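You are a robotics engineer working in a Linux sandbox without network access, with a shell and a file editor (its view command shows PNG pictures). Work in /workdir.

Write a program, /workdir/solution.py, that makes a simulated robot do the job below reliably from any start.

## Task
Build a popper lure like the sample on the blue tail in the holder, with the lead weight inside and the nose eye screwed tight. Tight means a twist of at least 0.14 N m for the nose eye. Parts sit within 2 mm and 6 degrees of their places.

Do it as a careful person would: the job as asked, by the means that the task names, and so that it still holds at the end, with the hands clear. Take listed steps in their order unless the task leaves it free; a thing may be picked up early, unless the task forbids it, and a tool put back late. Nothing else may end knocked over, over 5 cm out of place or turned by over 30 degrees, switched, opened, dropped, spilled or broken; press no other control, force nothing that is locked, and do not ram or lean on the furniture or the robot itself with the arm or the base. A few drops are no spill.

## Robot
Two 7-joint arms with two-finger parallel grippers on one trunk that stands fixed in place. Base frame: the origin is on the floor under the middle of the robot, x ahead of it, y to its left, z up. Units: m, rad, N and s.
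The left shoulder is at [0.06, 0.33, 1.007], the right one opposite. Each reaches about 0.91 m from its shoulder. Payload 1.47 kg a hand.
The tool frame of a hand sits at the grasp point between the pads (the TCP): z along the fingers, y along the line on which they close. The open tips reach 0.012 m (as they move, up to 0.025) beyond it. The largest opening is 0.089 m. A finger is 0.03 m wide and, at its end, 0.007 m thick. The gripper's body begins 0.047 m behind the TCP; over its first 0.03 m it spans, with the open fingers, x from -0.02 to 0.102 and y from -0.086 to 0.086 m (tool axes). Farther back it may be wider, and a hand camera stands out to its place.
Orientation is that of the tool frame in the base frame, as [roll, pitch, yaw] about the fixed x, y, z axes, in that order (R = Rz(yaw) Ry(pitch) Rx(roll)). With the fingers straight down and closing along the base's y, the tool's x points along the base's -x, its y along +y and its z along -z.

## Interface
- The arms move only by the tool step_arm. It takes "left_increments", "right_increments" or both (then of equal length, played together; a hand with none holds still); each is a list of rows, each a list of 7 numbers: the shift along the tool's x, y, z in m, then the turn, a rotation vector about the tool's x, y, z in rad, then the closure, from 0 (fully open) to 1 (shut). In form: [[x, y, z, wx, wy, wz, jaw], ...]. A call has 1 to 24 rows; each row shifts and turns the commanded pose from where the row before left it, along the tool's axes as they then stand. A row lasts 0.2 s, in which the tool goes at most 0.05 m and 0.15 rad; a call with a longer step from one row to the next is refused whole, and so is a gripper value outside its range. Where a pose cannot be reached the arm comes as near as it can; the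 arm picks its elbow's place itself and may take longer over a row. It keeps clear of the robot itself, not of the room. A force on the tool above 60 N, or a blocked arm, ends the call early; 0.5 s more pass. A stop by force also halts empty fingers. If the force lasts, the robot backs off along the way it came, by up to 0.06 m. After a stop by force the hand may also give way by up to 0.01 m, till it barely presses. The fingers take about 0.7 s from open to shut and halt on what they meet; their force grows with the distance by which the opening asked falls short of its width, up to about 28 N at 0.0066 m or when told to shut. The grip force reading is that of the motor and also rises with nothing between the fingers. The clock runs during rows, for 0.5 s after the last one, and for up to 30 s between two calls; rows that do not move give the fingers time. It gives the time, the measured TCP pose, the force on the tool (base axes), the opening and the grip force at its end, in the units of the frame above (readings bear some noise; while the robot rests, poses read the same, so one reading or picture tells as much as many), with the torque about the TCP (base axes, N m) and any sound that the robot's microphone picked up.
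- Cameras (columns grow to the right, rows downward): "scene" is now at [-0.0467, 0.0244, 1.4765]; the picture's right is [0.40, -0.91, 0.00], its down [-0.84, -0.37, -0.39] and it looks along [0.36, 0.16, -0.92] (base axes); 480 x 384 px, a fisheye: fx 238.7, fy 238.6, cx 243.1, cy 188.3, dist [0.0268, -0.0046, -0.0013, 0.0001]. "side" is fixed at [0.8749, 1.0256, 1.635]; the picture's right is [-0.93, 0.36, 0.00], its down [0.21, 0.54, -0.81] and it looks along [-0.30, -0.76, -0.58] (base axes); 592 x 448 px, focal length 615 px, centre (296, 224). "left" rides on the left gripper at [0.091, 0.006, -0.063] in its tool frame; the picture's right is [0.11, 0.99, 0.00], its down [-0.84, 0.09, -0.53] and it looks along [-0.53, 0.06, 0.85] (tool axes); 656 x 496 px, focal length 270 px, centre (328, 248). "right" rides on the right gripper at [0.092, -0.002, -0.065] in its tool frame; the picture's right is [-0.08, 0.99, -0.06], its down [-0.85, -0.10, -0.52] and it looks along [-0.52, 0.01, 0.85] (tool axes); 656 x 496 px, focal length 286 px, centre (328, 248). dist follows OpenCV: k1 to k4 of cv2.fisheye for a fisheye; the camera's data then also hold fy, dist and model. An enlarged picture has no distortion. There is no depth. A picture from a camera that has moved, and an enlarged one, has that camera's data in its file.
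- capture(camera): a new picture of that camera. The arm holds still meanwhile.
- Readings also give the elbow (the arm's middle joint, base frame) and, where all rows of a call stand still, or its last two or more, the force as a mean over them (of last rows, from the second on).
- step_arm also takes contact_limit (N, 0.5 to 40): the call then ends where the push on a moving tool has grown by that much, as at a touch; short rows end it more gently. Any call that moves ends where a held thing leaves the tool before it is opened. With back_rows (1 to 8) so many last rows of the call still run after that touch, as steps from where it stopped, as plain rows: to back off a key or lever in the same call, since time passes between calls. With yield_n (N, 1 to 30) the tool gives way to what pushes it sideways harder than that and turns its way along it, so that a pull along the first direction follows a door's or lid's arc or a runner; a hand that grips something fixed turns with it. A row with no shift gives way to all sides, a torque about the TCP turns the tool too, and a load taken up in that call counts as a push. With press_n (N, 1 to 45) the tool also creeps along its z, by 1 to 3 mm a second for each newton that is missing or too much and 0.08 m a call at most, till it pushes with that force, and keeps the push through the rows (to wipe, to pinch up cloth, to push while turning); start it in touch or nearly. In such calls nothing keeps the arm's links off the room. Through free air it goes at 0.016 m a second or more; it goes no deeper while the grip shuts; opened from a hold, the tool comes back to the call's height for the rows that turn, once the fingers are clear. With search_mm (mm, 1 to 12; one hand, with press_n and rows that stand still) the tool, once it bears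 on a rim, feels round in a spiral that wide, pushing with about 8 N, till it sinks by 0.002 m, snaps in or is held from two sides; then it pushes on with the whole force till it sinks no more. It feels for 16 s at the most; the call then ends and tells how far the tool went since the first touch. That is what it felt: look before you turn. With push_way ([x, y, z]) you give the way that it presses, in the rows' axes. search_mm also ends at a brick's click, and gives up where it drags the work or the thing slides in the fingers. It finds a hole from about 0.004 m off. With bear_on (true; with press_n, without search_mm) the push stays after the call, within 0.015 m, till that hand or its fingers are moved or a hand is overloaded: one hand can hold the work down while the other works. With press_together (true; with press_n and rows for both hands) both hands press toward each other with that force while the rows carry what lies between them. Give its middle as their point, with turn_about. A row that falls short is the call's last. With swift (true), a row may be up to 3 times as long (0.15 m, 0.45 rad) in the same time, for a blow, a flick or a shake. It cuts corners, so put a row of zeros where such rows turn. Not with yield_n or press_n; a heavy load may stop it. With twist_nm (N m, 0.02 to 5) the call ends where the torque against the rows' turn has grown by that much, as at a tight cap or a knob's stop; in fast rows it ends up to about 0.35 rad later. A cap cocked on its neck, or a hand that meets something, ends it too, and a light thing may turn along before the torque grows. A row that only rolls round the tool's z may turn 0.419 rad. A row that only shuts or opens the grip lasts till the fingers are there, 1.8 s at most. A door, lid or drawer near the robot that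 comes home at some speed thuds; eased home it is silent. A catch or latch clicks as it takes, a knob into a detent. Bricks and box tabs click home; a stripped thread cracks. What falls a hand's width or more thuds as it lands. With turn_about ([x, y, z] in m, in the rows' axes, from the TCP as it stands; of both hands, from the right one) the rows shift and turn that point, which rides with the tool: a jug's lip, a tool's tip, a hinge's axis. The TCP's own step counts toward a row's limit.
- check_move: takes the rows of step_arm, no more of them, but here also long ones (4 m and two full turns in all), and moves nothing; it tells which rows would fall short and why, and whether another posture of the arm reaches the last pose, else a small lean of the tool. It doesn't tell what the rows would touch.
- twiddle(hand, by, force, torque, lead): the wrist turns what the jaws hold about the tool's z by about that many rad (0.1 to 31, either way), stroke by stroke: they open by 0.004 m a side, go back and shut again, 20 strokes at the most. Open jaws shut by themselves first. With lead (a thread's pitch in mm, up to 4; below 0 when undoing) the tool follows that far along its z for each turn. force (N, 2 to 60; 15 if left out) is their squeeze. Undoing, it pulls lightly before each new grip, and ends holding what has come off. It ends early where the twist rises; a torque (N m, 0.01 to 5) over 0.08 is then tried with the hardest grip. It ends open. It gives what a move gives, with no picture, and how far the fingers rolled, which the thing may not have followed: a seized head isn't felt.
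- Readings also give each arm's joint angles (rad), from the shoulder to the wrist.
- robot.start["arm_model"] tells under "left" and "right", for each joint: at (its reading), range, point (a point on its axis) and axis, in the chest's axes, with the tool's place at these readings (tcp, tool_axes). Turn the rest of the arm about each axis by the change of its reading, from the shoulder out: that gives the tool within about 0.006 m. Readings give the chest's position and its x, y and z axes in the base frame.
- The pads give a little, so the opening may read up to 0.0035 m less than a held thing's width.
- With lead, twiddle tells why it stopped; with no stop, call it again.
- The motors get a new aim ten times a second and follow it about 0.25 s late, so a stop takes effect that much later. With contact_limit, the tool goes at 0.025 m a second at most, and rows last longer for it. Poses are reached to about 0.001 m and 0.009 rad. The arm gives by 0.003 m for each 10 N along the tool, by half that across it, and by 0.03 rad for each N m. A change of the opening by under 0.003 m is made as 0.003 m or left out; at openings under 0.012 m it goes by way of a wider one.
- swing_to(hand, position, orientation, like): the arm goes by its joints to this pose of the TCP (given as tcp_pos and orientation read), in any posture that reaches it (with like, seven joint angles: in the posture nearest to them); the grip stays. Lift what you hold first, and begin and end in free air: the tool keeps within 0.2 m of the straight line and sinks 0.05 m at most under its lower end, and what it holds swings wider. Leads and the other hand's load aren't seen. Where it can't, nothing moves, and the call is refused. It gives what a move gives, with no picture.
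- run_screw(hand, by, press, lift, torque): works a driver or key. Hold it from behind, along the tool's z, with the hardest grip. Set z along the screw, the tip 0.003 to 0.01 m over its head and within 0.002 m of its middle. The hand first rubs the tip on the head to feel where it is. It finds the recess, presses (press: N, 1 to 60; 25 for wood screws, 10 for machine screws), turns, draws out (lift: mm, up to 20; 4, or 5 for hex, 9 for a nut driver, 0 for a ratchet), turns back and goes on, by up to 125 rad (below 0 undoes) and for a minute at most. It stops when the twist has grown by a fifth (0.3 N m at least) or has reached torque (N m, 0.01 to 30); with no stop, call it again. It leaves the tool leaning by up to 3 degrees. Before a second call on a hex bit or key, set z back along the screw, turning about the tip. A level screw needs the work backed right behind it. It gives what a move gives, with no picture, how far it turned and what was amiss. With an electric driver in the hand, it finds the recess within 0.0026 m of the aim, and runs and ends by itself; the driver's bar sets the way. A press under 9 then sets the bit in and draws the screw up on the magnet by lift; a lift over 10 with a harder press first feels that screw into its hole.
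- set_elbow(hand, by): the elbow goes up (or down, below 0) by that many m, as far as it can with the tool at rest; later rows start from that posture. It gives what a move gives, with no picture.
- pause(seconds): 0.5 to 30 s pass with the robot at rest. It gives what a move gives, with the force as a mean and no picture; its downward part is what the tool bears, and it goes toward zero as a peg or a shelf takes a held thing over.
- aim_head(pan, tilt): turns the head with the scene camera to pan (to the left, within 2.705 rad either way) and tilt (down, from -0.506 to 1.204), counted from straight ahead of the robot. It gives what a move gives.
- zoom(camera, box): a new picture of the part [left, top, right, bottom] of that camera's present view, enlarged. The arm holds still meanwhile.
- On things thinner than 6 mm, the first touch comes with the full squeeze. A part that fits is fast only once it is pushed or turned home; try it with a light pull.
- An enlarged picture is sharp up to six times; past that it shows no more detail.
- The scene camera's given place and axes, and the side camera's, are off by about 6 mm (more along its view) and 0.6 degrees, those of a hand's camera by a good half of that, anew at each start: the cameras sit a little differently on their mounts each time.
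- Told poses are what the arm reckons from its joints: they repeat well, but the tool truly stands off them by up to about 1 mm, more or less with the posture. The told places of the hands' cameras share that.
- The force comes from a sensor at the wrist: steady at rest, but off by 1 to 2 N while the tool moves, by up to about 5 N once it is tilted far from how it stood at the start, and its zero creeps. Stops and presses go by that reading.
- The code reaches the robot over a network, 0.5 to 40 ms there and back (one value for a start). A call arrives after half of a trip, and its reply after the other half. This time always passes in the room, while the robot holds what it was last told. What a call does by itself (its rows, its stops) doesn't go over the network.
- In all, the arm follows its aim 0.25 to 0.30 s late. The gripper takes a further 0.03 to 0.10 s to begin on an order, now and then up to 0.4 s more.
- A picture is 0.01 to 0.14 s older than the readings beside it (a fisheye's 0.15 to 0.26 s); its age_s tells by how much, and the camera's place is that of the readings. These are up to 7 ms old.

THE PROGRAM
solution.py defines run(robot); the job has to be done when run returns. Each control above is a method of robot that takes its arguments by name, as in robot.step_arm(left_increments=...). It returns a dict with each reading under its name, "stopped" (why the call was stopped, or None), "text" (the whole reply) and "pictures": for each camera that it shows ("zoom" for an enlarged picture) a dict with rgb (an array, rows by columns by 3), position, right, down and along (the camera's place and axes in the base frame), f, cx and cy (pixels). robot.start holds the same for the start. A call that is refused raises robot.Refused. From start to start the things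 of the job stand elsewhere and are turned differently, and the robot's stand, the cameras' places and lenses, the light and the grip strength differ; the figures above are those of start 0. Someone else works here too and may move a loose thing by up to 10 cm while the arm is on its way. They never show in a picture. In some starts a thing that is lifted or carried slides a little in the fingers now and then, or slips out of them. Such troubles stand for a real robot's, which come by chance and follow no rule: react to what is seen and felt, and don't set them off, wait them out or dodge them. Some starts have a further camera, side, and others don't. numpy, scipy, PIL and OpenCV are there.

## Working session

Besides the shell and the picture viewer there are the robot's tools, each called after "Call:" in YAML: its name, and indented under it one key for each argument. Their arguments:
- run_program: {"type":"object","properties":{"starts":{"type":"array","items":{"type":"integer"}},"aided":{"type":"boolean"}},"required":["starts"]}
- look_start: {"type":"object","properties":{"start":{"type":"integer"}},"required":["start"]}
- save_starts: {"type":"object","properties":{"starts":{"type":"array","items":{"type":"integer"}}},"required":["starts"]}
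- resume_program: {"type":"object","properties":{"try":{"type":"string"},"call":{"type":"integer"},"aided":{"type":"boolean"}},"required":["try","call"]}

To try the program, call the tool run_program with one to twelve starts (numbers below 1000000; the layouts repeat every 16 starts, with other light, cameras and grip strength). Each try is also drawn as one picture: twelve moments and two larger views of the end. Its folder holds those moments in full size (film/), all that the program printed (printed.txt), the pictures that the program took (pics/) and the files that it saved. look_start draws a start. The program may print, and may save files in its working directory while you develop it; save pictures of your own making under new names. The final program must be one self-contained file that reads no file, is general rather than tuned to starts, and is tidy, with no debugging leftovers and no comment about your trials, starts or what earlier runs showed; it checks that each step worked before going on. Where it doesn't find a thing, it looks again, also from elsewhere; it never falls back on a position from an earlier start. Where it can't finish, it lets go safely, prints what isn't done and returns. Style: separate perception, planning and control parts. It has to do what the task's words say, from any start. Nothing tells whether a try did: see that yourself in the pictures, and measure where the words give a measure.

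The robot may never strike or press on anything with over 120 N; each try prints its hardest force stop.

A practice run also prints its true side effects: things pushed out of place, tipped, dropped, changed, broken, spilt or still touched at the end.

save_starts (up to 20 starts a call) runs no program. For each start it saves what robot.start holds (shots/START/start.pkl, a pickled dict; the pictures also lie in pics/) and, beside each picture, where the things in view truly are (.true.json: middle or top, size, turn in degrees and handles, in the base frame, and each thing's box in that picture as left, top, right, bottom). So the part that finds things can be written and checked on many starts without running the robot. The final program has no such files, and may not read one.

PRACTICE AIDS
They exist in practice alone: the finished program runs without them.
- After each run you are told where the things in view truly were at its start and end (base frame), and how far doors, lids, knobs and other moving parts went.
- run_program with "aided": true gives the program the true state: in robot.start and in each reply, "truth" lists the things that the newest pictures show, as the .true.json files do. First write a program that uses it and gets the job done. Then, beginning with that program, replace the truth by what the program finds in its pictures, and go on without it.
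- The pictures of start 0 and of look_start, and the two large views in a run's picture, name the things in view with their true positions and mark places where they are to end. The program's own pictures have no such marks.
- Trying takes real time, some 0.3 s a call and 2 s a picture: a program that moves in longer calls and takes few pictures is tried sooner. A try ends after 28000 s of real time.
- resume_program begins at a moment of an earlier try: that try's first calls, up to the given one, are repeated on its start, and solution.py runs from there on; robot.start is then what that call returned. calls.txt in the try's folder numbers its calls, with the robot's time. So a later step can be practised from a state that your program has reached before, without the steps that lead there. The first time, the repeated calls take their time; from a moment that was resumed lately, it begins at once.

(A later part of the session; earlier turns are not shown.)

```bash
cd /workdir && cat src/p7*.py
```

```text
class Job:
    """The steps of the job. One hand works at a time while the other rests."""

    ATTEMPTS = 12
    HOVER = 55 * MM
    NUDGES = np.array([[0, 0, 0], [0, 0, 0], *circle(1.5, 0, 6)]) * MM
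    STROKE = 90 * DEG
    MOST_STROKES = 50
    PLAY = 2.0 * DEG        # by which screwing turns the tail in the holder
    SNUG = 0.08             # N m
    TIGHT = 0.21            # N m; what is asked, and a margin for the sensor

    def __init__(self, robot):
        link = Link(robot)
        self.hands = [Hand(link, side) for side in ("right", "left")]
        self.bench = None
        self.load = None
        self.surveys = 0
        self.drag = 1.0 * DEG   # by which screwing is expected to turn the parts under the nose eye
        self.to_do = list(PARTS)

    @property
    def hand(self):
        return self.hands[0]

    @property
    def planner(self):
        return Planner(self.bench, [hand.arm for hand in self.hands])

    def build(self):
        for hand in reversed(self.hands):
            hand.swing(rest_pose(hand.arm))
            hand.cross(rest_pose(hand.arm))
        self.bench = Bench(self.find_tail())
        self.calibrate()
        self.change_hands()
        self.calibrate()
        self.assemble()

    def assemble(self):
        """Mounts the parts in their order. If screwing drags the head out of line, sets it again."""
        for retries, slack in ((2, 3.5), (1, 4), (0, 5)):
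            while self.to_do:
                self.mount(self.to_do[0])
                self.to_do.pop(0)
            skew = self.head_skew()
            if abs(skew) < slack * DEG:
                return
            self.to_do = [HEAD, NOSE]
            if retries:
                print("Screwing has turned the head: loosening the nose eye to set it again.")
                self.drag -= np.clip(skew / 2, -3 * DEG, 3 * DEG)
                self.loosen()
        raise Setback("the head does not stay in line")

    def mount(self, part):
        for _ in range(self.ATTEMPTS):
            try:
                if part not in self.bench.threaded:
                    self.fetch(part)
                if part is NOSE:
                    self.screw_on()
                else:
                    self.align(part)
                return
            except Setback as setback:
                print(f"Setback with the {part.name}: {setback}.")
                self.let_go()
                self.bench.loose.clear()
        raise Setback(f"the {part.name} could not be mounted")

    def withdraw(self):
        if self.bench:
            self.let_go()
        self.hand.cross(rest_pose(self.hand.arm))

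    # Getting about

    def change_hands(self):
        self.withdraw()
        self.hands.reverse()

    def use(self, arm):
        """Puts an arm to work."""
        if arm is not self.hand.arm:
            self.change_hands()
            self.bench.note_tip(self.hand.wire_tip)

    def rise(self):
        high, over, _ = self.planner.approach(self.hand.arm, self.hand.aim)
        self.hand.go(over)
        self.hand.move(high)

    def travel(self, tool, opening):
        """Goes up, across and down to a pose."""
        self.rise()
        high, over, _ = self.planner.approach(self.hand.arm, tool)
        self.hand.cross(high)
        self.hand.opening = opening
        self.hand.go(over, tool)

    def let_go(self):
        """Puts back what the hand carries, and takes the hand up clear of all things."""
        if self.load and self.hand.holds(self.load.part):
            self.load.goal, self.load.to_wire = self.load.source, False
            with suppress(Setback):
                self.travel(self.planner.stand_off(self.load), 0)
                self.put_down()
        self.load = None
        if self.hand.opening == 0:
            self.hand.set_opening(max(self.hand.width + 12 * MM, NOSE.opening))
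        self.rise()

    # Looking

    def find_tail(self):
        for tool in first_viewpoints(self.hand.arm):
            self.hand.cross(tool)
            for guess in tail_guesses(self.hand.look()):
                tail = confirm_tail(self.hand.look_at(guess.p, 0.1), guess)
                if tail:
                    return tail
        raise Setback("the blue tail was not found")

    def sight_wire(self, tool):
        with suppress(Setback):     # any place near this one will do
            self.travel(tool, FULL_OPENING)
        tail = self.bench.tail
        return sight_wire(self.hand.look_at(tail.p, 0.085), self.hand.look_at(self.bench.tip, 0.05), tail)

    def calibrate(self):
        """Looks at the wire from several sides, to learn the camera's mount and the holder's pose."""
        sightings = list(islice(filter(None, map(self.sight_wire, self.planner.wire_viewpoints())), 5))
        if len(sightings) < 3:
            raise Setback("the wire was not seen well enough")
        tail = self.bench.tail
        self.hand.mount, self.hand.wire_tip = solve_mount(sightings, tail)
        self.bench.tail = tail.spun(wrap(holder_yaw(sightings) - tail.yaw, np.pi))
        self.bench.note_tip(self.hand.wire_tip)

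    def survey(self):
        """Looks over the table, from place after place, till all loose parts are found."""
        bench, tools = self.bench, list(self.planner.table_viewpoints())
        for _ in tools:
            self.travel(tools[self.surveys % len(tools)], FULL_OPENING)
            self.surveys += 1
            view = self.hand.look()
            bench.note_sample(find_sample(view, bench.tail))
            tiles = [self.hand.look_at(bench.on_table(view.camera.p) + [ahead, aside, 0], 0.25)
                     for ahead, aside in product((-0.02, 0.17), (-0.135, 0.135))]
            for strict in (True, False):
                for part in bench.missing():
                    match, pose = self.search(part, [tile.without(bench.clouds()) for tile in tiles])
                    if match > (SURE_MATCH if strict else GOOD_MATCH):
                        bench.note_loose(part, pose)
                    elif match > FAIR_MATCH and not strict:
                        bench.note_glimpse(part, pose, view.camera.p)
            if not bench.missing():
                return

    def search(self, part, tiles):
        """Has a close look at each likely place of a part. Returns the best match and its pose."""
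        match, pose = 0, None
        for guess in (guess for axes in part.rests for guess in part_guesses(tiles, part, axes, self.bench.table)):
            view = self.hand.look_at(guess(part.middle), 0.1).without(self.bench.clouds())
            match, pose = best([(match, pose), identify(view, part, guess(part.middle), self.bench.table)])
            if match > SURE_MATCH:
                break
        return match, pose

    def inspect(self, part):
        """The pose of a part that should be on the wire."""
        place = self.bench.place(part)
        for tool in islice(self.planner.side_viewpoints(), 3):
            self.travel(tool, FULL_OPENING)
            view = self.hand.look_at(place(part.middle) + 5 * MM * UP, 0.04 + part.width)
            match, pose = find_threaded(view, part, place)
            if match > FAIR_MATCH:
                return pose
        self.bench.threaded.remove(part)
        raise Setback("it is not to be seen")

    def head_skew(self):
        """By how much the head is turned against the tail, with the nose eye tight."""
        return wrap(self.inspect(HEAD).yaw - self.bench.tail.yaw + self.PLAY, HEAD.period)

    def check_load(self):
        """Sees how the part sits in the fingers, and where the wire's tip is beside it."""
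        self.check_grip()
        hand, load = self.hand, self.load
        expected = hand.pose * load.grip.inverse()
        view = hand.look_at(expected(load.part.middle), 0.035 + load.part.width)
        match, pose = find_held(view, load.part, expected, hand.pose.R[:, 1])
        if match > FAIR_MATCH:
            load.grip = pose.inverse() * hand.pose
        support, tip = find_tip(hand.look_at(self.bench.tip, 0.03), self.bench.tip)
        return tip if support > 0.6 else self.bench.tip

    # Handling

    def fetch(self, part):
        """Brings a part onto the wire, by way of a better spot on the table if need be."""
        if part not in self.bench.loose:
            self.survey()
        if part not in self.bench.loose:
            self.bench.threaded.append(part)    # the wire is the last place left to look at
            return
        for _ in range(4):
            transfer = self.planner.transfer(part)
            if transfer is None:
                self.push(part)
                break
            self.use(transfer.arm)
            if self.hover(transfer):
                self.pick(transfer)
                self.carry()
                if transfer.to_wire:
                    self.thread()
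                    return
                self.put_down()
        raise Setback("no grip on it leads to the wire")

    def push(self, part):
        """Pushes a part off its edge, or away from what hems it in, if there is room for that."""
        plan = self.planner.push(part)
        if plan:
            arm, start, end = plan
            self.use(arm)
            self.travel(start.shifted(self.HOVER * UP), 0)
            if self.hand.lower(start, force=4) < 2.5 * MM:
                self.hand.move(end, speed=0.025, contact_limit=4)
            self.rise()

    def hover(self, transfer):
        """Goes over a part and finds it anew. Returns whether it lies as the plan has it."""
        part = transfer.part
        expected = self.bench.resting(part, transfer.source)
        self.travel((expected * transfer.grip).shifted(self.HOVER * UP), part.opening)
        view = self.hand.look_at(expected(part.middle), 0.04 + part.width)
        match, transfer.source = find_resting(view, part, expected, 8 * MM)
        if match < FAIR_MATCH:
            raise Setback("it is no longer where it was")
        self.bench.loose[part] = transfer.source
        return abs(wrap(transfer.source.yaw - expected.yaw)) < 12 * DEG

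    def pick(self, transfer):
        hand, part = self.hand, transfer.part
        grasp = transfer.source * transfer.grip
        hand.go(grasp.shifted(self.HOVER * UP))
        if hand.lower(grasp, force=4) > 2.5 * MM:
            raise Setback("the fingers met something on their way down")
        hand.set_opening(0)
        if not hand.holds(part):
            raise Setback("the fingers did not get hold of it")
        transfer.grip = transfer.source.inverse() * hand.pose
        self.load = transfer
        del self.bench.loose[part]

    def carry(self):
        path = self.planner.carry(self.load)
        stopped = self.hand.move(*path[1:], speed=0.08, spin=0.5)
        self.check_grip()
        self.hand.check_arrival(path[-1], stopped)

    def check_grip(self):
        if not self.hand.holds(self.load.part):
            raise Setback("it slipped out of the fingers")

    def put_down(self):
        part = self.load.part
        pose = self.bench.resting(part, self.load.goal)
        self.hand.lower(pose * self.load.grip, force=4)
        self.release()
        self.bench.note_loose(part, pose)

    def release(self):
        self.hand.set_opening(self.load.part.opening)
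        self.load = None

    def thread(self):
        """Lowers the held part over the wire. Where it meets the tip, it looks again and tries beside that."""
        hand, load, part = self.hand, self.load, self.load.part
        depth = min(WIRE_LENGTH - part.let_go, 16 * MM)
        for nudge in self.NUDGES:
            entry = Pose(self.check_load() + nudge, load.goal.R) * load.grip
            beside = self.planner.stand_off(load)
            hand.go(beside, entry.shifted(12 * MM * UP), speed=0.08)
            if hand.lower(entry.shifted(-depth * UP), force=3, speed=0.012) < 2.2 * MM or not hand.holds(part):
                break
            hand.go(entry.shifted(18 * MM * UP), beside, speed=0.08)
        else:
            raise Setback("it would not go over the wire")
        if hand.holds(part) and part is not NOSE:
            hand.lower(entry.shifted((part.let_go - WIRE_LENGTH) * UP), force=8)
        self.release()
        self.bench.threaded.append(part)

    def reach_to_turn(self, part, pose, angle, flat=False):
        """Goes over a part on the wire. Returns the tool's pose from which it can turn it by an angle."""
        stroke = self.planner.stroke(part, pose, angle, flat)
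        if stroke is None:
            raise Setback("neither arm can turn it")
        arm, tool = stroke
        seen = self.bench.tip
        self.use(arm)
        tool = tool.shifted(self.bench.tip - seen)
        self.travel(tool.shifted(self.HOVER * UP), part.opening)
        return tool

    def align(self, part):
        """Sees that a part sits in its place, and turns it to face as on the sample."""
        for slack in (2, 2, 2.5, 3, 4):
            pose, place = self.inspect(part), self.bench.place(part)
            angle = wrap(place.yaw + self.drag - pose.yaw, part.period) if part.period else 0
            excess = pose.p[2] - place.p[2]
            if abs(angle) < slack * DEG and excess < 3 * MM:
                return
            angle = np.clip(angle, -self.STROKE, self.STROKE)
            tool = self.reach_to_turn(part, pose, angle)
            self.hand.lower(tool, force=4)
            self.hand.set_opening(0)
            self.hand.go(tool.shifted(2 * MM * UP))
            self.hand.turn(angle, self.bench.tip)
            self.hand.lower(self.hand.aim.at_height(tool.p[2] - excess), force=4)
            self.hand.set_opening(part.opening)
        raise Setback("it does not stay in its place")

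    def screw_on(self):
        """Screws the nose eye down till it is tight, and sees that it sits on the head."""
        twist = 0
        for _ in range(self.ATTEMPTS):
            pose = self.inspect(NOSE)
            if twist < self.TIGHT:
                twist = self.run_down(pose) if twist < self.SNUG else self.tighten(pose)
            elif pose.p[2] < self.bench.place(NOSE).p[2] + 2 * MM:
                return
            else:
                raise Setback("it is tight but not down on the head")
        raise Setback("it does not come tight")

    def run_down(self, pose):
        """Turns the nose eye by quarter turns till it resists. Returns the twist that it took."""
        excess, yaw = pose.p[2] - self.bench.place(NOSE).p[2], pose.yaw
        start = self.reach_to_turn(NOSE, pose, -self.STROKE)
        hand, axis = self.hand, self.bench.tip
        about = start.inverse()(axis)
        for count in range(self.MOST_STROKES):
            sunk = start.shifted(-min(count * THREAD_PITCH / 4, excess) * UP)
            lead = (start.yaw - yaw + 8 * DEG) % self.STROKE - 8 * DEG
            first, last = (sunk.turned(-angle * UP, axis) for angle in (lead, self.STROKE))
            if count:
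                hand.go(hand.aim.shifted(5 * MM * UP), first.shifted(5 * MM * UP), first, about=about)
            else:
                hand.go(first.shifted(30 * MM * UP), about=about)
                hand.lower(first, force=4)
            width = self.grip_ring()
            if hand.move(last, about=about, spin=0.5, twist_nm=2 * self.SNUG):
                hand.turn(-4 * DEG, axis)      # a stop takes the strain off
            slid, twist = hand.width < width - 3 * MM, self.release_ring()
            if slid or twist > self.SNUG:
                return max(twist, self.SNUG)
            yaw = hand.pose.yaw
        raise Setback("it turns without end")

    def tighten(self, pose):
        """Turns the nose eye bit by bit, with the pads flat on its ring. Returns the twist that it took."""
        start = self.reach_to_turn(NOSE, pose, -self.STROKE / 3, flat=True)
        hand, axis = self.hand, self.bench.tip
        hand.lower(start, force=4)
        idle = hand.twist(axis)
        self.grip_ring()
        for _ in range(8):
            if hand.twist(axis) - idle < 1.2 * self.TIGHT:
                hand.turn(-self.STROKE / 24, axis)
        return self.release_ring()

    def loosen(self):
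        """Turns the nose eye back by half a turn, which frees the head."""
        for _ in range(2):
            start = self.reach_to_turn(NOSE, self.inspect(NOSE), self.STROKE, flat=True)
            self.hand.lower(start, force=4)
            self.grip_ring()
            self.hand.turn(self.STROKE, self.bench.tip)
            self.hand.set_opening(NOSE.opening)

    def grip_ring(self):
        self.hand.set_opening(0)
        if self.hand.width < RING_THICKNESS / 3:
            raise Setback("the fingers missed its ring")
        return self.hand.width

    def release_ring(self):
        """Eases back, lest the lure spring, and opens. Returns the twist that this takes off the tool."""
        hand, axis = self.hand, self.bench.tip
        strained = hand.twist(axis)
        hand.turn(3 * DEG, axis)
        hand.set_opening(NOSE.opening)
        return strained - hand.twist(axis)


def run(robot):
    job = Job(robot)
    for step in (job.build, job.withdraw):
        try:
            step()
        except Exception as trouble:    # whatever it is, the hands must still let go
            print(f"Stopped: {trouble}.")
    if job.to_do:
        print("Not mounted:", ", ".join(part.name for part in job.to_do))
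    else:
        print("The lure is built and its nose eye is tight.")
```

```bash
cd /workdir && cat src/p0*.py src/p1*.py src/p2*.py
```

```text
"""Builds the popper lure on the tail that stands in the holder.

Perception fits the outlines of the things to the pictures of the hand cameras. Planning chooses grasps, paths and
viewpoints. Control moves the hands: it threads the weight, the body, the collar and the head on the tail's wire,
looks at each in its place, and screws the nose eye down till the wrist feels that it is tight.
"""

from contextlib import suppress
from copy import copy
from dataclasses import dataclass
from itertools import islice, product
from operator import itemgetter

import cv2
import numpy as np
from scipy.optimize import least_squares
from scipy.spatial.transform import Rotation

MM = 0.001
DEG = np.pi / 180
UP = np.array([0.0, 0.0, 1.0])
AHEAD = np.array([1.0, 0.0, 0.0])
LEVEL = np.array([1.0, 1.0, 0.0])


# =============================================================================
# Geometry
# =============================================================================

def rotation(vector):
    return cv2.Rodrigues(np.asarray(vector, float))[0]


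def rotation_vector(matrix):
    return Rotation.from_matrix(matrix).as_rotvec()


def tilted(yaw, tilt):
    return rotation(yaw * UP) @ rotation([tilt, 0, 0])


def unit(vector):
    return vector / (np.linalg.norm(vector, axis=-1, keepdims=True) + 1e-12)


def wrap(angle, period=2 * np.pi):
    return (angle + period / 2) % period - period / 2


def heading(vector):
    return np.arctan2(vector[1], vector[0])


class Pose:
    """A rigid placement: rotation matrix R and position p."""

    def __init__(self, p=(0, 0, 0), R=np.eye(3)):
        self.p = np.array(p, float)
        self.R = np.array(R, float)

    def __mul__(self, other):
        return Pose(self(other.p), self.R @ other.R)

    def __call__(self, points):
        return np.asarray(points) @ self.R.T + self.p

    def inverse(self):
        return Pose(-self.R.T @ self.p, self.R.T)

    def shifted(self, by):
        return Pose(self.p + by, self.R)

    def at_height(self, z):
        return Pose([self.p[0], self.p[1], z], self.R)

    def turned(self, vector, about):
        turn = rotation(vector)
        return Pose(about + turn @ (self.p - about), turn @ self.R)

    def spun(self, angle):
        """Turned about its own z axis."""
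        return Pose(self.p, self.R @ rotation(angle * UP))

    @property
    def axis(self):
        return self.R[:, 2]

    @property
    def yaw(self):
        return heading(self.R[:, 0])


def stands(pose):
    return abs(pose.axis[2]) > 0.7


def upside_down(pose):
    return pose.axis[2] < -0.7


# =============================================================================
# Shapes of the things
# =============================================================================

CLOUD_STEP = 4 * MM


def circle(radius, z, count):
    a = np.linspace(0, 2 * np.pi, count, endpoint=False)
    return np.c_[radius * np.cos(a), radius * np.sin(a), np.full(count, z)]


def box_corners(box):
    return np.stack(np.meshgrid(*box.T), axis=-1).reshape(-1, 3)


def box_cloud(box):
    ticks = [np.linspace(low, high, int((high - low) / (1.5 * CLOUD_STEP)) + 2) for low, high in box.T]
    points = np.stack(np.meshgrid(*ticks), axis=-1).reshape(-1, 3)
    return points[np.any((points == box[0]) | (points == box[1]), axis=1)]


class Lathe:
    """A solid of revolution, given by its section as (radius, height) corners in mm.

    `rims` lists the corners that show as circles, `flanks` the sides that show in silhouette.
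    """

    CELL = 0.05 * MM

    def __init__(self, section, rims, flanks=(), place=Pose()):
        self.section = np.array(section, float) * MM
        self.rims, self.flanks, self.place = rims, flanks, place
        self.corner = np.array([0.0, self.section[:, 1].min() - MM])
        cells = np.round((self.section - self.corner) / self.CELL).astype(np.int32)
        solid = np.zeros(cells.max(0)[::-1] + 20, np.uint8)
        self.solid = cv2.erode(cv2.fillPoly(solid, [cells], 1), np.ones((5, 5))) > 0

    def contains(self, points):
        local = self.place.inverse()(points)
        col = np.hypot(local[..., 0], local[..., 1]) / self.CELL
        row = (local[..., 2] - self.corner[1]) / self.CELL
        rows, cols = self.solid.shape
        return self.solid[np.clip(row, 0, rows - 1).astype(int), np.clip(col, 0, cols - 1).astype(int)]

    def cloud(self):
        """Points all over the surface."""
        for a, b in zip(self.section, np.roll(self.section, -1, 0)):
            for radius, z in np.linspace(a, b, int(np.linalg.norm(b - a) / CLOUD_STEP) + 1, endpoint=False):
                yield self.place(circle(radius, z, int(2 * np.pi * radius / CLOUD_STEP) // 4 * 4 + 4))

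    def curves(self, eye):
        """Points and tangents of the curves that may show from `eye`."""
        eye = self.place.inverse()(eye)
        for radius, z in self.section[list(self.rims)]:
            points = circle(radius, z, int(24 + 2000 * radius))
            yield self.place(points), unit(np.cross(UP, points)) @ self.place.R.T
        for i in self.flanks:
            (r0, z0), (r1, z1) = self.section[i:i + 2]
            cosine = (r0 + (r1 - r0) / (z1 - z0) * (eye[2] - z0)) / (np.hypot(*eye[:2]) + 1e-9)
            if abs(cosine) > 0.95:
                continue
            for a in heading(eye) + np.array([-1, 1]) * np.arccos(cosine):
                low = np.array([r0 * np.cos(a), r0 * np.sin(a), z0])
                run = np.array([r1 * np.cos(a), r1 * np.sin(a), z1]) - low
                count = int(np.linalg.norm(np.cross(run, unit(eye - low))) / (1.2 * MM))
                along = (np.arange(count)[:, None] + 0.5) / max(count, 1)
                yield self.place(low + along * run), np.tile(self.place.R @ unit(run), (count, 1))


class Shape:
    """A thing made of solids of revolution."""

    RAY = np.geomspace(0.3 * MM, 110 * MM, 36)[:, None]

    def __init__(self, *lathes):
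        self.lathes = lathes
        self.cloud = np.concatenate([points for lathe in lathes for points in lathe.cloud()])

    def hides(self, points, eye):
        rays = points[:, None] + unit(eye - points)[:, None] * self.RAY
        return np.any([lathe.contains(rays).any(1) for lathe in self.lathes], axis=0)

    def outline(self, eye):
        """Points and tangents of the edges that show from `eye`, in the thing's frame."""
        curves = [curve for lathe in self.lathes for curve in lathe.curves(eye)]
        points, tangents = (np.concatenate(column) for column in zip(*curves))
        seen = ~self.hides(points, eye)
        return points[seen], tangents[seen]


def ring(radius, tube, place):
    """A ring of ten-sided wire."""
    a = np.arange(10) * np.pi / 5
    return Lathe(np.c_[radius + tube * np.cos(a), tube * np.sin(a)], [1, 2, 3, 4, 6, 7, 8, 9], place=place)


def bead(radius, height):
    """A bevelled cylinder with a countersunk bore."""
    lower = [(2.5, 1.5), (4, 0), (radius - 1, 0), (radius, 1)]
    return Lathe(lower + [(r, height - z) for r, z in lower[::-1]], range(8), [3])


def painted_eye(side):
    place = Pose([0, side * 21 * MM, PAINTED_EYE_HEIGHT], rotation([-side * np.pi / 2, 0, 0]))
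    return Lathe([(0, -1), (6, -1), (6, 0.5), (5, 1.3), (3, 1.3), (0, 1.3)], [2, 4], place=place)


def disc(radius, place=Pose()):
    return Lathe([(0, -1), (radius - 0.5, -1), (radius, 0), (0, 0)], [2], place=place)


def tilts(*angles):
    """The axes of a thing for each tilt of its own axis, in degrees."""
    return tuple(tilted(0, angle * DEG) for angle in angles)


@dataclass(frozen=True, eq=False)
class Part:
    """A loose part. Its frame has z along the wire, from the face that goes down."""

    name: str
    shape: Shape
    width: float            # between the fingers
    height: float
    seat: float             # height of its place over the top of the tail
    let_go: float           # height at which it is let go on the wire
    rests: tuple            # its axes in each way that it can rest; the usual one first
    grip: float             # height of the point that is taken between the pads
    overlap: float          # how far below that point the pads may reach
    lean: float = 25        # the best lean of the tool, in degrees
    period: float = 0       # the turn about the wire after which it looks the same; 0 if it is round

    @property
    def middle(self):
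        return self.height / 2 * UP

    @property
    def opening(self):
        return self.width + 12 * MM

    def resting(self, axes, spot):
        """Its pose when it lies on a spot of the table with these axes."""
        return Pose(spot - axes @ self.middle, axes).at_height(spot[2] - (self.shape.cloud @ axes[2]).min())


WIRE_LENGTH = 100 * MM
TAIL_HEIGHT = 73 * MM
SAMPLE_HEIGHT = 29.5 * MM
PAINTED_EYE_HEIGHT = 28 * MM
RING_THICKNESS = 4.4 * MM
RING_ON_EDGE = tilted(0, 78 * DEG) @ rotation(90 * DEG * UP)
THREAD_PITCH = 0.7 * MM
HOLDER_BOX = np.array([[-37, -25, -73], [37, 25, -37]]) * MM
SAMPLE_BOARD = np.array([[-41, -30, -80], [25, -24, 137]]) * MM

HOOK_RING = ring(4.05, 1.1, Pose([25.5 * MM, 0, 4 * MM]))
BODY_BARREL = Lathe([(7.5, 0), (17.5, 0), (19.8, 22.5), (21, 45), (2.5, 45), (2.5, 10), (7.5, 10)],
                    [0, 1, 3, 4], [1, 2])
HEAD_CUP = Lathe([(2.5, 0), (21, 0), (21.5, 25), (22.5, 48), (20.5, 48), (15, 42), (9, 39), (2.5, 38)],
                 [0, 1, 3, 4, 7], [1, 2])
NOSE_NUT = Lathe([(0, 0), (2.3, 0), (6.2, 0), (7, 0.8), (5.5, 11), (2.5, 13), (0, 13)], [1, 2, 3, 4], [3])
NOSE_RING = ring(9, 2.2, Pose([0, 0, 21.8 * MM], rotation([np.pi / 2, 0, 0])))
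TAIL_CONE = Lathe([(0, -37), (12.5, -37), (17.5, 0), (8.3, 0), (7.5, -1), (7.5, -11), (0, -11)], [2, 3])

WEIGHT = Part("lead weight", Shape(bead(7, 20)), 14 * MM, 20 * MM, seat=-11 * MM, let_go=-3 * MM,
              rests=tilts(0, 90), grip=16 * MM, overlap=8 * MM, lean=38)
BODY = Part("white body", Shape(BODY_BARREL), 42 * MM, 45 * MM, seat=0, let_go=2 * MM,
            rests=tilts(0, 87, 180), grip=45 * MM, overlap=15 * MM)
COLLAR = Part("hook collar", Shape(bead(21.2, 8), HOOK_RING), 42.4 * MM, 8 * MM, seat=45 * MM, let_go=49 * MM,
              rests=tilts(0), grip=4.5 * MM, overlap=4.5 * MM, lean=15, period=2 * np.pi)
HEAD = Part("red head", Shape(HEAD_CUP), 45 * MM, 48 * MM, seat=53 * MM, let_go=55 * MM,
            rests=tilts(0, 88, 180), grip=48 * MM, overlap=17 * MM, period=np.pi)
NOSE = Part("nose eye", Shape(NOSE_NUT, NOSE_RING), 22.4 * MM, 33 * MM, seat=91.5 * MM, let_go=95.5 * MM,
            rests=(*tilts(100, 0), RING_ON_EDGE), grip=21.8 * MM, overlap=8 * MM, lean=0, period=np.pi)
PARTS = (WEIGHT, BODY, COLLAR, HEAD, NOSE)

TAIL = Shape(TAIL_CONE)
TAIL_RIM = Shape(disc(17.5))
TAIL_AND_SCREWS = Shape(TAIL_CONE, *[disc(3.5, Pose([x * MM, 0, -37.6 * MM])) for x in (-27, 27)])
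WIRE = Shape(Lathe([(0, -100), (2, -100), (2, -12), (2, -2), (1, 0), (0, 0)], [3, 4], [2]))
WIRE_END = Shape(disc(1))
WEIGHT_TOP = Shape(Lathe([(2.5, 11), (7, 11), (7, 19), (6, 20), (4, 20), (2.5, 18.5)], [2, 3, 4], [1]))
NOSE_TOP = Shape(NOSE_RING, Lathe([(0, 5), (6.4, 5), (5.5, 11), (2.5, 13), (0, 13)], [2], [1]))
COLLAR_DISC = Shape(bead(21.2, 8))
PAINTED_HEAD = Shape(HEAD_CUP, painted_eye(1), painted_eye(-1))
SAMPLE = Shape(Lathe([(0, -55), (7, -55), (13.5, -27), (17.5, 0), (19.8, 22.5), (21, 45), (21, 53), (22.5, 101),
                      (0, 101)], [1, 3, 5, 6, 7], [1, 2, 3, 4, 6]))
SAMPLE_CLOUD = np.concatenate([SAMPLE.cloud, box_cloud(SAMPLE_BOARD), NOSE.shape.cloud - 0.088 * UP,
                               *[part.shape.cloud + part.seat * UP for part in (COLLAR, NOSE)]])

FULL_OPENING = 0.089
CAMERA_PLACE = np.array([0.091, 0, -0.064])
PAD_HALF_WIDTH = 16 * MM
PAD_CORNER = 4 * MM
PALM_BOXES = np.array([[[-26, -53, -90], [26, 53, -47]],
                       [[-38, -53, -280], [38, 53, -90]],
                       [[-56, -17, -127], [-30, 17, -78]],
                       [[66, -25, -107], [113, 25, -58]],
                       [[30, -12, -132], [80, 12, -85]]]) * MM


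def fingertip(width):
    """How far the fingertips reach beyond the TCP at this opening."""
    return np.sqrt(0.0547 ** 2 - (0.035 - (FULL_OPENING - width) / 2) ** 2) - 0.030


def finger_boxes(width):
    """Boxes round the fingers, as pairs of corners in the tool's frame."""
    boxes = np.array([[[-16, 0, -40], [16, 7, 0]],
                      [[-9, 7, -45], [9, 14, -8]],
                      [[-14, 0, -58], [14, 28, -40]],
                      [[-14, 0, -100], [14, 53, -58]]]) * MM + [0, width / 2, fingertip(width)]
    boxes[..., 1] = np.minimum(boxes[..., 1], 0.087)
    return np.sort(np.r_[boxes, boxes * [1, -1, 1]], axis=1)


# =============================================================================
# Perception
# =============================================================================

class View:
    """A pinhole picture with its camera's pose. `mount` corrects the pose that the robot tells."""

    def __init__(self, picture, mount=Pose()):
        axes = np.array([picture["right"], picture["down"], picture["along"]]).T
        self.told = Pose(picture["position"], Rotation.from_matrix(axes).as_matrix())
        self.camera = self.told * mount
        self.f = picture["f"]
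        self.centre = np.array([picture["cx"], picture["cy"]]) - 0.5
        self.rgb = picture["rgb"]
        self.size = np.array(self.rgb.shape[1::-1])
        self.smooth = cv2.GaussianBlur(self.rgb.astype(np.float32), (0, 0), 1.0)
        self.clear = np.ones(self.rgb.shape[:2], np.uint8)
        self.fields = {}

    def project(self, points):
        local = (np.asarray(points) - self.camera.p) @ self.camera.R
        return self.centre + self.f * local[..., :2] / np.maximum(local[..., 2:], 1e-3)

    def ray(self, pixel):
        return self.camera.R @ np.append((pixel - self.centre) / self.f, 1.0)

    def on_plane(self, pixel, point, normal=UP):
        ray = self.ray(pixel)
        return self.camera.p + ray * ((point - self.camera.p) @ normal) / (ray @ normal)

    def pixels_per_metre(self, point):
        return self.f / max((point - self.camera.p) @ self.camera.axis, 1e-3)

    def without(self, clouds):
        """The same view, blind to the things that these points outline."""
        view = copy(self)
        view.clear = self.clear.copy()
        for cloud in clouds:
            hull = cv2.convexHull(np.clip(self.project(cloud), -2e4, 2e4).astype(np.int32))
            cv2.fillConvexPoly(view.clear, hull, 0)
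        return view

    def shows(self, pixels):
        inside = np.all((pixels > 2) & (pixels < self.size - 3), axis=-1)
        index = np.clip(pixels, 0, self.size - 1).astype(int)
        return inside & (self.clear[index[..., 1], index[..., 0]] > 0)

    def colours(self, pixels):
        grid = np.asarray(pixels, np.float32)
        return cv2.remap(self.smooth, grid, None, cv2.INTER_LINEAR, borderMode=cv2.BORDER_REPLICATE)

    def edge_field(self, step):
        """Edge directions as vectors at twice their angle, one for each step x step pixels."""
        if step not in self.fields:
            fine = max(step // 2, 1)
            image = self.smooth if step == 1 else cv2.GaussianBlur(self.smooth, (0, 0), 0.5 * fine)
            gradient = (cv2.Sobel(image, -1, 1, 0) + 1j * cv2.Sobel(image, -1, 0, 1)) / 8
            tensor = (gradient ** 2).mean(2)
            floor = (1.5 + 0.025 * image.mean(2)) ** 2 / fine
            field = tensor / (np.abs(tensor) + floor)
            self.fields[step] = cv2.GaussianBlur(np.dstack([field.real, field.imag]), (0, 0), 0.5 * step)
        return self.fields[step][::step, ::step] * self.clear[::step, ::step, None]

    def outline(self, shape, pose):
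        """The thing's edge points in its own frame, their pixels and their normals in the picture."""
        points, tangents = shape.outline(pose.inverse()(self.camera.p))
        pixels = self.project(pose(points))
        along = unit(self.project(pose(points + 1e-5 * tangents)) - pixels)
        return points, pixels, along[:, ::-1] * [1, -1]


def slide_outline(view, shape, pose, reach, grain, normal=UP):
    """Slides the thing in a plane by up to `reach` to where its outline lies best on edges.

    Returns the score and the pose.
    """
    scale = view.pixels_per_metre(pose.p)
    step = max(int(round(grain * scale)), 1)
    span = int(reach * scale / step) + 1
    points, pixels, normals = view.outline(shape, pose)
    near = np.all(np.abs(pixels - view.size / 2) < view.size / 2 + span * step, axis=1)
    if not near.any():
        return 0.0, pose
    cells = np.round(pixels[near] / step).astype(int)
    corner, size = cells.min(0), np.ptp(cells, axis=0) + 1
    x, y = normals[near].T
    template = np.zeros((size[1], size[0], 2), np.float32)
    np.add.at(template, tuple((cells - corner).T[::-1]), np.c_[x * x - y * y, 2 * x * y])
    window = cv2.warpAffine(view.edge_field(step), np.c_[np.eye(2), span - corner], tuple(size + 2 * span))
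    _, score, _, best = cv2.minMaxLoc(cv2.matchTemplate(window, template, cv2.TM_CCORR))
    middle = pose(points.mean(0))
    found = view.on_plane(view.project(middle) + step * (np.array(best) - span), middle, normal)
    return score / len(points), pose.shifted(found - middle)


def nearest_edges(view, pixels, normals, reach):
    """Offsets along the normals to the nearest clear edge, and which points have one."""
    offsets = np.arange(-int(reach) - 3, int(reach) + 4)
    grid = pixels[:, None] + normals[:, None] * offsets[:, None]
    along = (normals[:, ::-1] * [1, -1])[:, None]
    colours = np.mean([view.colours(grid + k * along) for k in (-2, 0, 2)], axis=0)
    slope = np.linalg.norm(colours[:, 2:] - colours[:, :-2], axis=2) / 2
    left, middle, right = slope[:, :-2], slope[:, 1:-1], slope[:, 2:]
    peak = (middle > left) & (middle >= right) & (middle > 2.5)
    merit = np.where(peak, np.sqrt(middle) * np.exp(-(offsets[2:-2] / reach) ** 2), 0)
    best = np.arange(len(pixels)), merit.argmax(1)
    bend = np.minimum(left[best] - 2 * middle[best] + right[best], -1e-6)
    found = offsets[2:-2][best[1]] + np.clip(0.5 * (left[best] - right[best]) / bend, -1, 1)
    return found, peak[best]


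def fit_outline(view, shape, pose, shift, turn=0, pivot=(0, 0, 0), reach=1.2 * MM):
    """Settles the outline on the picture's edges.

    `shift` and `turn` tell by base axis how far the pose may plausibly be off, about the thing's point `pivot`.
    Returns the share of the outline that lies on edges, and the pose.
    """
    about = pose(pivot)
    scale = view.pixels_per_metre(about)

    def placed(x):
        return pose.turned(x[3:] * turn, about).shifted(x[:3] * shift)

    x = np.zeros(6)
    for shrink in (1, 1, 0.7, 0.5, 0.35, 0.25, 0.2, 0.2):
        points, pixels, normals = view.outline(shape, placed(x))
        seen = view.shows(pixels)
        if seen.sum() < max(12, 0.4 * len(seen)):
            return 0.0, pose
        points, pixels, normals = points[seen], pixels[seen], normals[seen]
        window = np.clip(shrink * reach * scale, 2.5, 30)
        offsets, found = nearest_edges(view, pixels, normals, window)
        moved = [view.project(placed(x + 1e-3 * e)(points)) - pixels for e in np.eye(6)]
        jacobian = np.sum(np.array(moved) * normals, axis=2).T / 1e-3
        spread = 0.3 * window
        weights = found / (1 + (offsets / spread) ** 2) ** 2 / (2 * spread) ** 2
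        x += np.linalg.solve(np.eye(6) + (jacobian.T * weights) @ jacobian, jacobian.T @ (weights * offsets) - x)
    return np.mean(found & (np.abs(offsets) < 1.3)), placed(x)
```

```bash
cd /workdir && cat src/p3*.py src/p6*.py
```

```text
SURE_MATCH, GOOD_MATCH, FAIR_MATCH = 0.6, 0.48, 0.4


def best(finds):
    """The (score, pose) pair with the highest score."""
    return max(finds, key=itemgetter(0))


def ranked(finds):
    """The poses of (score, pose) pairs, the best first."""
    return [pose for _, pose in sorted(finds, key=itemgetter(0), reverse=True)]


def distinct(finds, count):
    """The best poses that lie apart from each other."""
    kept = []
    for pose in ranked(finds):
        if all(np.linalg.norm((pose.p - other.p)[:2]) > 30 * MM for other in kept):
            kept.append(pose)
    return kept[:count]


def cell_middles(view, height, cols, rows):
    """Where the middles of a grid over the picture lie at a height, and how far each cell reaches."""
    for cell in product(range(cols), range(rows)):
        spot = view.on_plane((np.array(cell) + 0.5) * view.size / [cols, rows], height * UP)
        yield spot, 0.55 * max(view.size / [cols, rows]) / view.pixels_per_metre(spot)


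def red_and_blue(view, points):
    """The shares of the points that look red and that look blue."""
    red, green, blue = view.colours(view.project(points)[None])[0].T
    return np.mean(red > 2 * np.maximum(green, blue)), np.mean(blue > 1.12 * red + 5)


def tail_guesses(view):
    """Places where the top of the tail may be, at any height of a work bench."""
    finds = [slide_outline(view, TAIL, Pose(spot), reach, 1.2 * MM)
             for height in np.arange(0.80, 0.95, 0.015) for spot, reach in cell_middles(view, height, 3, 2)]
    return distinct([(score * (1 + red_and_blue(view, pose(TAIL.cloud))[1]), pose) for score, pose in finds], 4)


def confirm_tail(view, guess):
    """The pose of the top of the tail, if the close view shows it there."""
    sight = unit(guess.p - view.camera.p)
    _, pose = best(slide_outline(view, TAIL, guess.shifted(depth * sight), 5 * MM, 0.5 * MM)
                   for depth in np.arange(-72, 73, 6) * MM)
    support, pose = fit_outline(view, TAIL, pose, 10 * MM)
    return pose if support > 0.7 and red_and_blue(view, pose(TAIL.cloud))[1] > 0.1 else None


def sight_wire(top_view, tip_view, tail):
    """Both ends of the wire, each as a view and the place where it shows them, or None."""
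    _, top = slide_outline(top_view, TAIL, tail, 18 * MM, 0.7 * MM)
    top_support, top = fit_outline(top_view, TAIL_RIM, top, 10 * MM, reach=1.5 * MM)
    _, tip = slide_outline(tip_view, WIRE_END, top.shifted(WIRE_LENGTH * UP), 3 * MM, 0.08 * MM)
    tip_support, tip = fit_outline(tip_view, WIRE_END, tip, 10 * MM * LEVEL, reach=0.3 * MM)
    return [(top_view, top.p), (tip_view, tip.p)] if min(top_support, tip_support) > 0.5 else None


def solve_mount(sightings, tail):
    """How the camera truly sits on the hand, and where the wire's tip is for that arm."""
    def misfit(x):
        mount, errors = Pose(x[:3], rotation(x[3:6])), [x[:3] / (4 * MM), x[3:6] / 0.006]
        for sighting in sightings:
            for (view, end), point, depth_weight in zip(sighting, (x[6:9], x[9:12]), (1 / (0.3 * MM), 0)):
                seen, due = view.camera.inverse()(end), (view.told * mount).inverse()(point)
                errors += [(seen[:2] * due[2] / seen[2] - due[:2]) / (0.1 * MM),
                           [(seen[2] * (1 + x[12]) - due[2]) * depth_weight]]
        return np.concatenate(errors + [[x[12] / 0.005]])

    start = np.r_[np.zeros(6), tail.p, tail.p + WIRE_LENGTH * UP, 0]
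    rough = least_squares(misfit, start, loss="soft_l1", f_scale=2, x_scale=1e-3).x
    x = least_squares(misfit, rough, loss="cauchy", f_scale=2, x_scale=1e-3).x
    return Pose(x[:3], rotation(x[3:6])), x[9:12]


def find_turn(view, shape, pose, period, reach, pivot=(0, 0, 0)):
    """Finds a thing near a place, whatever its turn about the vertical."""
    return best(slide_outline(view, shape, pose.turned(angle * UP, pose(pivot)), reach, 0.6 * MM)
                for angle in np.arange(-period / 2, period / 2 + DEG, 5 * DEG))


def holder_yaw(sightings):
    """The heading of the line through the holder's two screws."""
    yaws = []
    for (view, top), _ in sightings:
        _, pose = find_turn(view, TAIL_AND_SCREWS, Pose(top), np.pi, 3 * MM)
        yaws.append(fit_outline(view, TAIL_AND_SCREWS, pose, 2 * MM, 0.1 * UP, reach=2 * MM)[1].yaw)
    return min(yaws, key=lambda yaw: np.abs(wrap(np.array(yaws) - yaw, np.pi)).sum())


def find_sample(view, tail):
    spot = tail.p + (SAMPLE_HEIGHT - TAIL_HEIGHT) * UP
    _, pose = best(slide_outline(view, SAMPLE, Pose(spot, tilted(yaw, np.pi / 2)), 0.2, 2.5 * MM)
                   for yaw in np.arange(0, 360, 4) * DEG)
    support, pose = fit_outline(view, SAMPLE, pose, 4 * MM, 0.05 * UP, reach=5 * MM)
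    return pose if support > 0.7 else None


def part_guesses(views, part, axes, table):
    """Poses in which the part may be resting on the table with these axes, whatever its turn about the vertical."""
    shape = COLLAR_DISC if part is COLLAR else part.shape
    yaws, grid = ([0], (4, 3)) if stands(Pose(R=axes)) and part is not NOSE else (range(0, 360, 15), (2, 2))
    turns, finds = [rotation(yaw * DEG * UP) for yaw in yaws], []
    for view in views:
        for spot, reach in cell_middles(view, table, *grid):
            _, pose = best(slide_outline(view, shape, part.resting(turn @ axes, spot), reach, MM) for turn in turns)
            score, pose = find_turn(view, shape, pose, 10 * DEG * (len(yaws) > 1), 5 * MM, part.middle)
            if has_colour(view, part, pose):
                finds.append((score, pose))
    return distinct(finds, 3)


def has_colour(view, part, pose):
    red, _ = red_and_blue(view, pose(part.shape.cloud))
    return red > 0.3 if part is HEAD else red < 0.3


def settle(view, shape, pose, shift, turn, pivot):
    """Fits the outline, and rates the match by both the nearness and the direction of the edges."""
    support, pose = fit_outline(view, shape, pose, shift, turn, pivot)
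    return (support + slide_outline(view, shape, pose, 0, 0.4 * MM)[0]) / 2, pose


def find_resting(view, part, guess, reach):
    """How well a part shows that rests near the guess, whatever its turn about the vertical, and its pose."""
    turn = (np.pi if part is WEIGHT else 2 * np.pi) * (part in (COLLAR, NOSE) or not stands(guess))
    pivot = part.grip * UP if part is NOSE else part.middle
    _, pose = find_turn(view, part.shape, guess, turn, reach, pivot)
    _, pose = slide_outline(view, part.shape, pose, MM, 0.3 * MM)
    match, pose = settle(view, part.shape, pose, [3 * MM, 3 * MM, MM], 0.1 * UP * (turn > 0), pivot)
    return match * (abs(pose.p[2] - guess.p[2]) < 5 * MM), pose.at_height(guess.p[2])


def identify(view, part, middle, table):
    """How well a part shows whose middle seems to be at a point, whichever way it rests, and its pose."""
    finds = []
    for axes in part.rests:
        guess = part.resting(axes, table * UP)
        guess = guess.shifted(view.on_plane(view.project(middle), guess(part.middle)) * LEVEL)
        match, pose = find_resting(view, part, guess, 14 * MM)
        finds.append((0.9 * match if finds else match, pose))
    return best(finds)


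def find_held(view, part, expected, hinge):
    """How well a part shows between the pads, and its pose. It may have slid, or tipped about the `hinge`."""
    pivot = part.grip * UP
    sight = unit(expected(pivot) - view.camera.p)
    _, nearby = slide_outline(view, part.shape, expected, 2 * MM, 0.2 * MM, sight)
    unmoved = best(settle(view, part.shape, pose, 2 * MM, 0.03, pivot) for pose in (expected, nearby))
    turns = [angle * DEG * hinge for angle in range(-30, 31, 5)]
    if part is NOSE:    # its ring can also roll between the pads
        turns += [angle * DEG * np.cross(hinge, expected.axis) for angle in range(-22, 23, 4)]
    tipped = [expected.turned(turn, expected(pivot)) for turn in turns]
    moved = ranked(slide_outline(view, part.shape, pose.shifted(depth * sight), 10 * MM, 0.5 * MM, sight)
                   for pose in tipped for depth in np.arange(-6, 11, 2) * MM)
    match, pose = best(settle(view, part.shape, pose, 2 * MM, 0.05, pivot) for pose in moved[:8])
    return best([unmoved, (0.9 * match, pose)])


def find_tip(view, tip):
    """How well the wire's tip shows near its expected place, and where."""
    _, pose = slide_outline(view, WIRE_END, Pose(tip), 2.5 * MM, 0.08 * MM)
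    support, pose = fit_outline(view, WIRE_END, pose, MM * LEVEL, reach=0.3 * MM)
    return support, pose.p


def turn_to_painted_eye(view, pose):
    """The head's pose with the turn that its painted eye shows. With none in front, they face sideways."""
    band = circle(22 * MM, PAINTED_EYE_HEIGHT, 180)
    outward, facing = unit(band * LEVEL), unit((view.camera.p - pose.p) * LEVEL)
    red, green, blue = view.colours(view.project(pose.p + band)[None])[0].T
    yellow = (green - blue > 0.3 * red + 5) & (outward @ facing > 0.4)
    if yellow.sum() < 4:
        return Pose(pose.p).spun(heading(facing))
    pose = Pose(pose.p).spun(heading(outward[yellow].mean(0)) - np.pi / 2)
    _, pose = best(slide_outline(view, PAINTED_HEAD, pose.spun(angle), 0, 0.3 * MM)
                   for angle in np.arange(-16, 17, 2) * DEG)
    return fit_outline(view, PAINTED_HEAD, pose, MM, 0.05 * UP)[1]


def find_threaded(view, part, place):
    """How well a part shows on the wire, in its place or a little higher, and its pose."""
    facing = unit((view.camera.p - place.p) * LEVEL)
    shape = {WEIGHT: WEIGHT_TOP, NOSE: NOSE_TOP}.get(part, part.shape)
    turns = np.arange(0, part.period, 5 * DEG) if part in (COLLAR, NOSE) else [0]
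    _, pose = best(slide_outline(view, shape, place.spun(angle).shifted(rise * UP), 3 * MM, 0.4 * MM, facing)
                   for angle in turns for rise in np.arange(0, 11, 5) * MM)
    match, pose = settle(view, shape, pose, [0.7 * MM, 0.7 * MM, 2 * MM], [0.01, 0.01, 0.1], part.middle)
    return match * (pose.p[2] > place.p[2] - 3 * MM), turn_to_painted_eye(view, pose) if part is HEAD else pose


class Bench:
    """What is known of the things on the bench."""

    def __init__(self, tail):
        self.tail = tail
        self.sample = None
        self.loose = {}
        self.threaded = []
        self.bare_spots = []
        self.glimpses = {part: [] for part in PARTS}

    @property
    def tip(self):
        return self.tail.p + WIRE_LENGTH * UP

    @property
    def table(self):
        return self.tail.p[2] - TAIL_HEIGHT

    def place(self, part):
        return self.tail.shifted(part.seat * UP)

    def on_table(self, point):
        return np.append(point[:2], self.table)

    def resting(self, part, pose):
        return part.resting(pose.R, self.on_table(pose(part.middle)))

    def is_on_edge(self, part):
        """Whether it is the nose eye, balanced on the edge of its ring."""
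        return part is NOSE and abs(self.loose[part].R[2, 0]) > 0.7

    def missing(self):
        """The parts whose places are not known, the easiest to see first."""
        return [part for part in (HEAD, BODY, COLLAR, WEIGHT, NOSE) if part not in [*self.loose, *self.threaded]]

    def note_tip(self, tip):
        self.tail = self.tail.shifted(tip - self.tip)

    def note_loose(self, part, pose):
        self.loose[part] = pose
        self.bare_spots.append(pose(part.middle))

    def note_glimpse(self, part, pose, camera):
        """A doubtful sight of a part counts once an earlier one, from elsewhere, agrees with it."""
        ends = pose([0 * UP, part.height * UP])
        if any(np.linalg.norm(camera - old_camera) > 0.05 and np.abs(ends - old_ends).max() < 1.5 * MM
               for old_camera, old_ends in self.glimpses[part]):
            self.note_loose(part, pose)
        self.glimpses[part].append((camera, ends))

    def note_sample(self, sample):
        """The first sight of the sample also settles which end of the holder the hook ring is to face."""
        if sample and not self.sample and not self.threaded and sample.axis @ self.tail.R[:, 0] < 0:
            self.tail = self.tail.spun(np.pi)
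        self.sample = sample or self.sample

    def clouds(self, but=None):
        """Points over the surface of each known thing."""
        things = {**self.loose, **{part: self.place(part) for part in self.threaded}}
        clouds = [pose(part.shape.cloud) for part, pose in things.items() if part is not but]
        clouds += [self.tail(box_cloud(HOLDER_BOX)), self.tail(TAIL.cloud), self.tip + WIRE.cloud]
        return clouds + ([self.sample(SAMPLE_CLOUD)] if self.sample else [])


# =============================================================================
# Control
# =============================================================================

OUT_OF_REACH = "out of reach"


class Setback(Exception):
    """A step did not work."""


class Link:
    """The robot and its latest readings."""

    def __init__(self, robot):
        self.robot = robot
        self.readings = dict(robot.start)
        self.last_control = None

    def call(self, control, **arguments):
        try:
            reply = getattr(self.robot, control)(**arguments)
        except self.robot.Refused as refusal:
            raise Setback(f"{control} was refused: {refusal}") from refusal
        self.readings.update(reply)
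        self.last_control = control
        return reply


class Hand:
    """One arm with its gripper and camera."""

    ROW_TIME = 0.2
    MOST_ROWS = 24

    def __init__(self, link, side):
        self.link, self.side = link, side
        start = link.readings
        chest = Pose(start["chest position"], np.array(start["chest axes"]).T)
        self.arm = Kinematics(start["arm_model"][side], chest)
        self.opening = FULL_OPENING
        self.mount = Pose()
        self.wire_tip = None    # as this arm reckons it
        self.first_view = View(start["pictures"][side])
        self.first_pose = self.aim = self.pose

    def reading(self, name):
        return np.array(self.link.readings[f"{self.side}_{name}"])

    @property
    def pose(self):
        return Pose(self.reading("tcp_pos"), Rotation.from_euler("xyz", self.reading("orientation")).as_matrix())

    @property
    def width(self):
        return float(self.reading("gripper_width"))

    def play(self, poses, **stops):
        """Goes through the poses, one a row. Returns why it ended early, or None."""
        rows = []
        for pose in poses:
            step = self.aim.inverse() * pose
            row = np.r_[step.p, rotation_vector(step.R), 1 - self.opening / FULL_OPENING].round(4)
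            self.aim = self.aim * Pose(row[:3], rotation(row[3:6]))
            rows.append(row.tolist())
        reply = self.link.call("step_arm", **{f"{self.side}_increments": rows}, **stops)
        stopped = reply["stopped"] or (OUT_OF_REACH if OUT_OF_REACH in reply["text"] else None)
        if stopped or "press_n" in stops:
            self.aim = self.pose
        return stopped

    def move(self, *goals, speed=0.2, spin=0.7, about=(0, 0, 0), **stops):
        """Takes the tool's point `about` straight from goal to goal. Returns why it ended early, or None."""
        poses = along_path([self.aim, *goals], speed * self.ROW_TIME, spin * self.ROW_TIME, about)
        for first in range(0, len(poses), self.MOST_ROWS):
            stopped = self.play(poses[first:first + self.MOST_ROWS], **stops)
            if stopped:
                return stopped
        return None

    def is_at(self, goal):
        miss = goal.inverse() * self.pose
        return np.linalg.norm(miss.p) < 5 * MM and np.linalg.norm(rotation_vector(miss.R)) < 5 * DEG

    def check_arrival(self, goal, stopped):
        for _ in range(3):
            if self.is_at(goal):
                return
            self.link.call("pause", seconds=0.5)
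        raise Setback(f"the {self.side} hand stopped short ({stopped or 'for no given reason'})")

    def go(self, *goals, **manner):
        """Moves where nothing should be in the way."""
        self.check_arrival(goals[-1], self.move(*goals, **manner))

    def turn(self, angle, axis):
        """Turns the tool about the vertical through a point."""
        self.go(self.aim.turned(angle * UP, axis), about=self.aim.inverse()(axis), spin=0.5)

    def lower(self, goal, force, speed=0.025):
        """Moves down till the goal or a touch. Returns by how much it fell short."""
        stopped = self.move(goal, speed=speed, contact_limit=force)
        return self.pose.p[2] - goal.p[2] if stopped else 0.0

    def swing(self, goal):
        """Takes up the planned posture for a pose, unless the arm has it already."""
        joints = self.arm.posture(goal)
        if joints is None or np.abs(joints - self.reading("joint angles")).max() < 0.2:
            return
        try:
            reply = self.link.call("swing_to", hand=self.side, position=goal.p.tolist(), like=joints.tolist(),
                                   orientation=Rotation.from_matrix(goal.R).as_euler("xyz").tolist())
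        except Setback:
            return      # nothing has moved
        self.aim = self.pose if reply["stopped"] else goal
        self.check_arrival(goal, reply["stopped"])

    def cross(self, goal):
        """Goes to a pose through free air, and there tucks the elbow in again."""
        stopped = self.move(*map(self.arm.eased, self.arm.sweep(self.aim, goal, 0.04)[:-1]), goal)
        if stopped in (None, OUT_OF_REACH):
            self.swing(goal)
        self.check_arrival(goal, stopped)

    def set_opening(self, opening):
        self.opening = float(np.clip(opening, 0, FULL_OPENING))
        self.play([self.aim] * 2)

    def holds(self, part):
        return 0.8 * part.width < self.width < part.width + 3 * MM

    def twist(self, axis):
        """The torque on the tool about the vertical through a point."""
        return (self.reading("ft_torque") + np.cross(self.pose.p - axis, self.reading("contact_force")))[2]

    def steady(self):
        if self.link.last_control in ("step_arm", "swing_to"):
            self.link.call("pause", seconds=0.5)

    def as_view(self, picture):
        return View(picture, self.mount).without(self.pose(box_corners(box)) for box in finger_boxes(self.width))

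    def look(self):
        self.steady()
        return self.as_view(self.link.call("capture", camera=self.side)["pictures"][self.side])

    def look_at(self, point, size):
        """An enlarged picture that shows `size` metres round the point."""
        self.steady()
        lens, point = self.first_view, (self.first_pose * self.pose.inverse())(point)
        point = (lens.told * (lens.told * self.mount).inverse())(point)
        half = np.clip(size * lens.pixels_per_metre(point) / lens.size[1], 1 / 6, 1) * lens.size / 2
        middle = np.clip(lens.project(point), half, lens.size - half)
        box = np.r_[middle - half, middle + half].astype(int).tolist()
        return self.as_view(self.link.call("zoom", camera=self.side, box=box)["pictures"]["zoom"])
```

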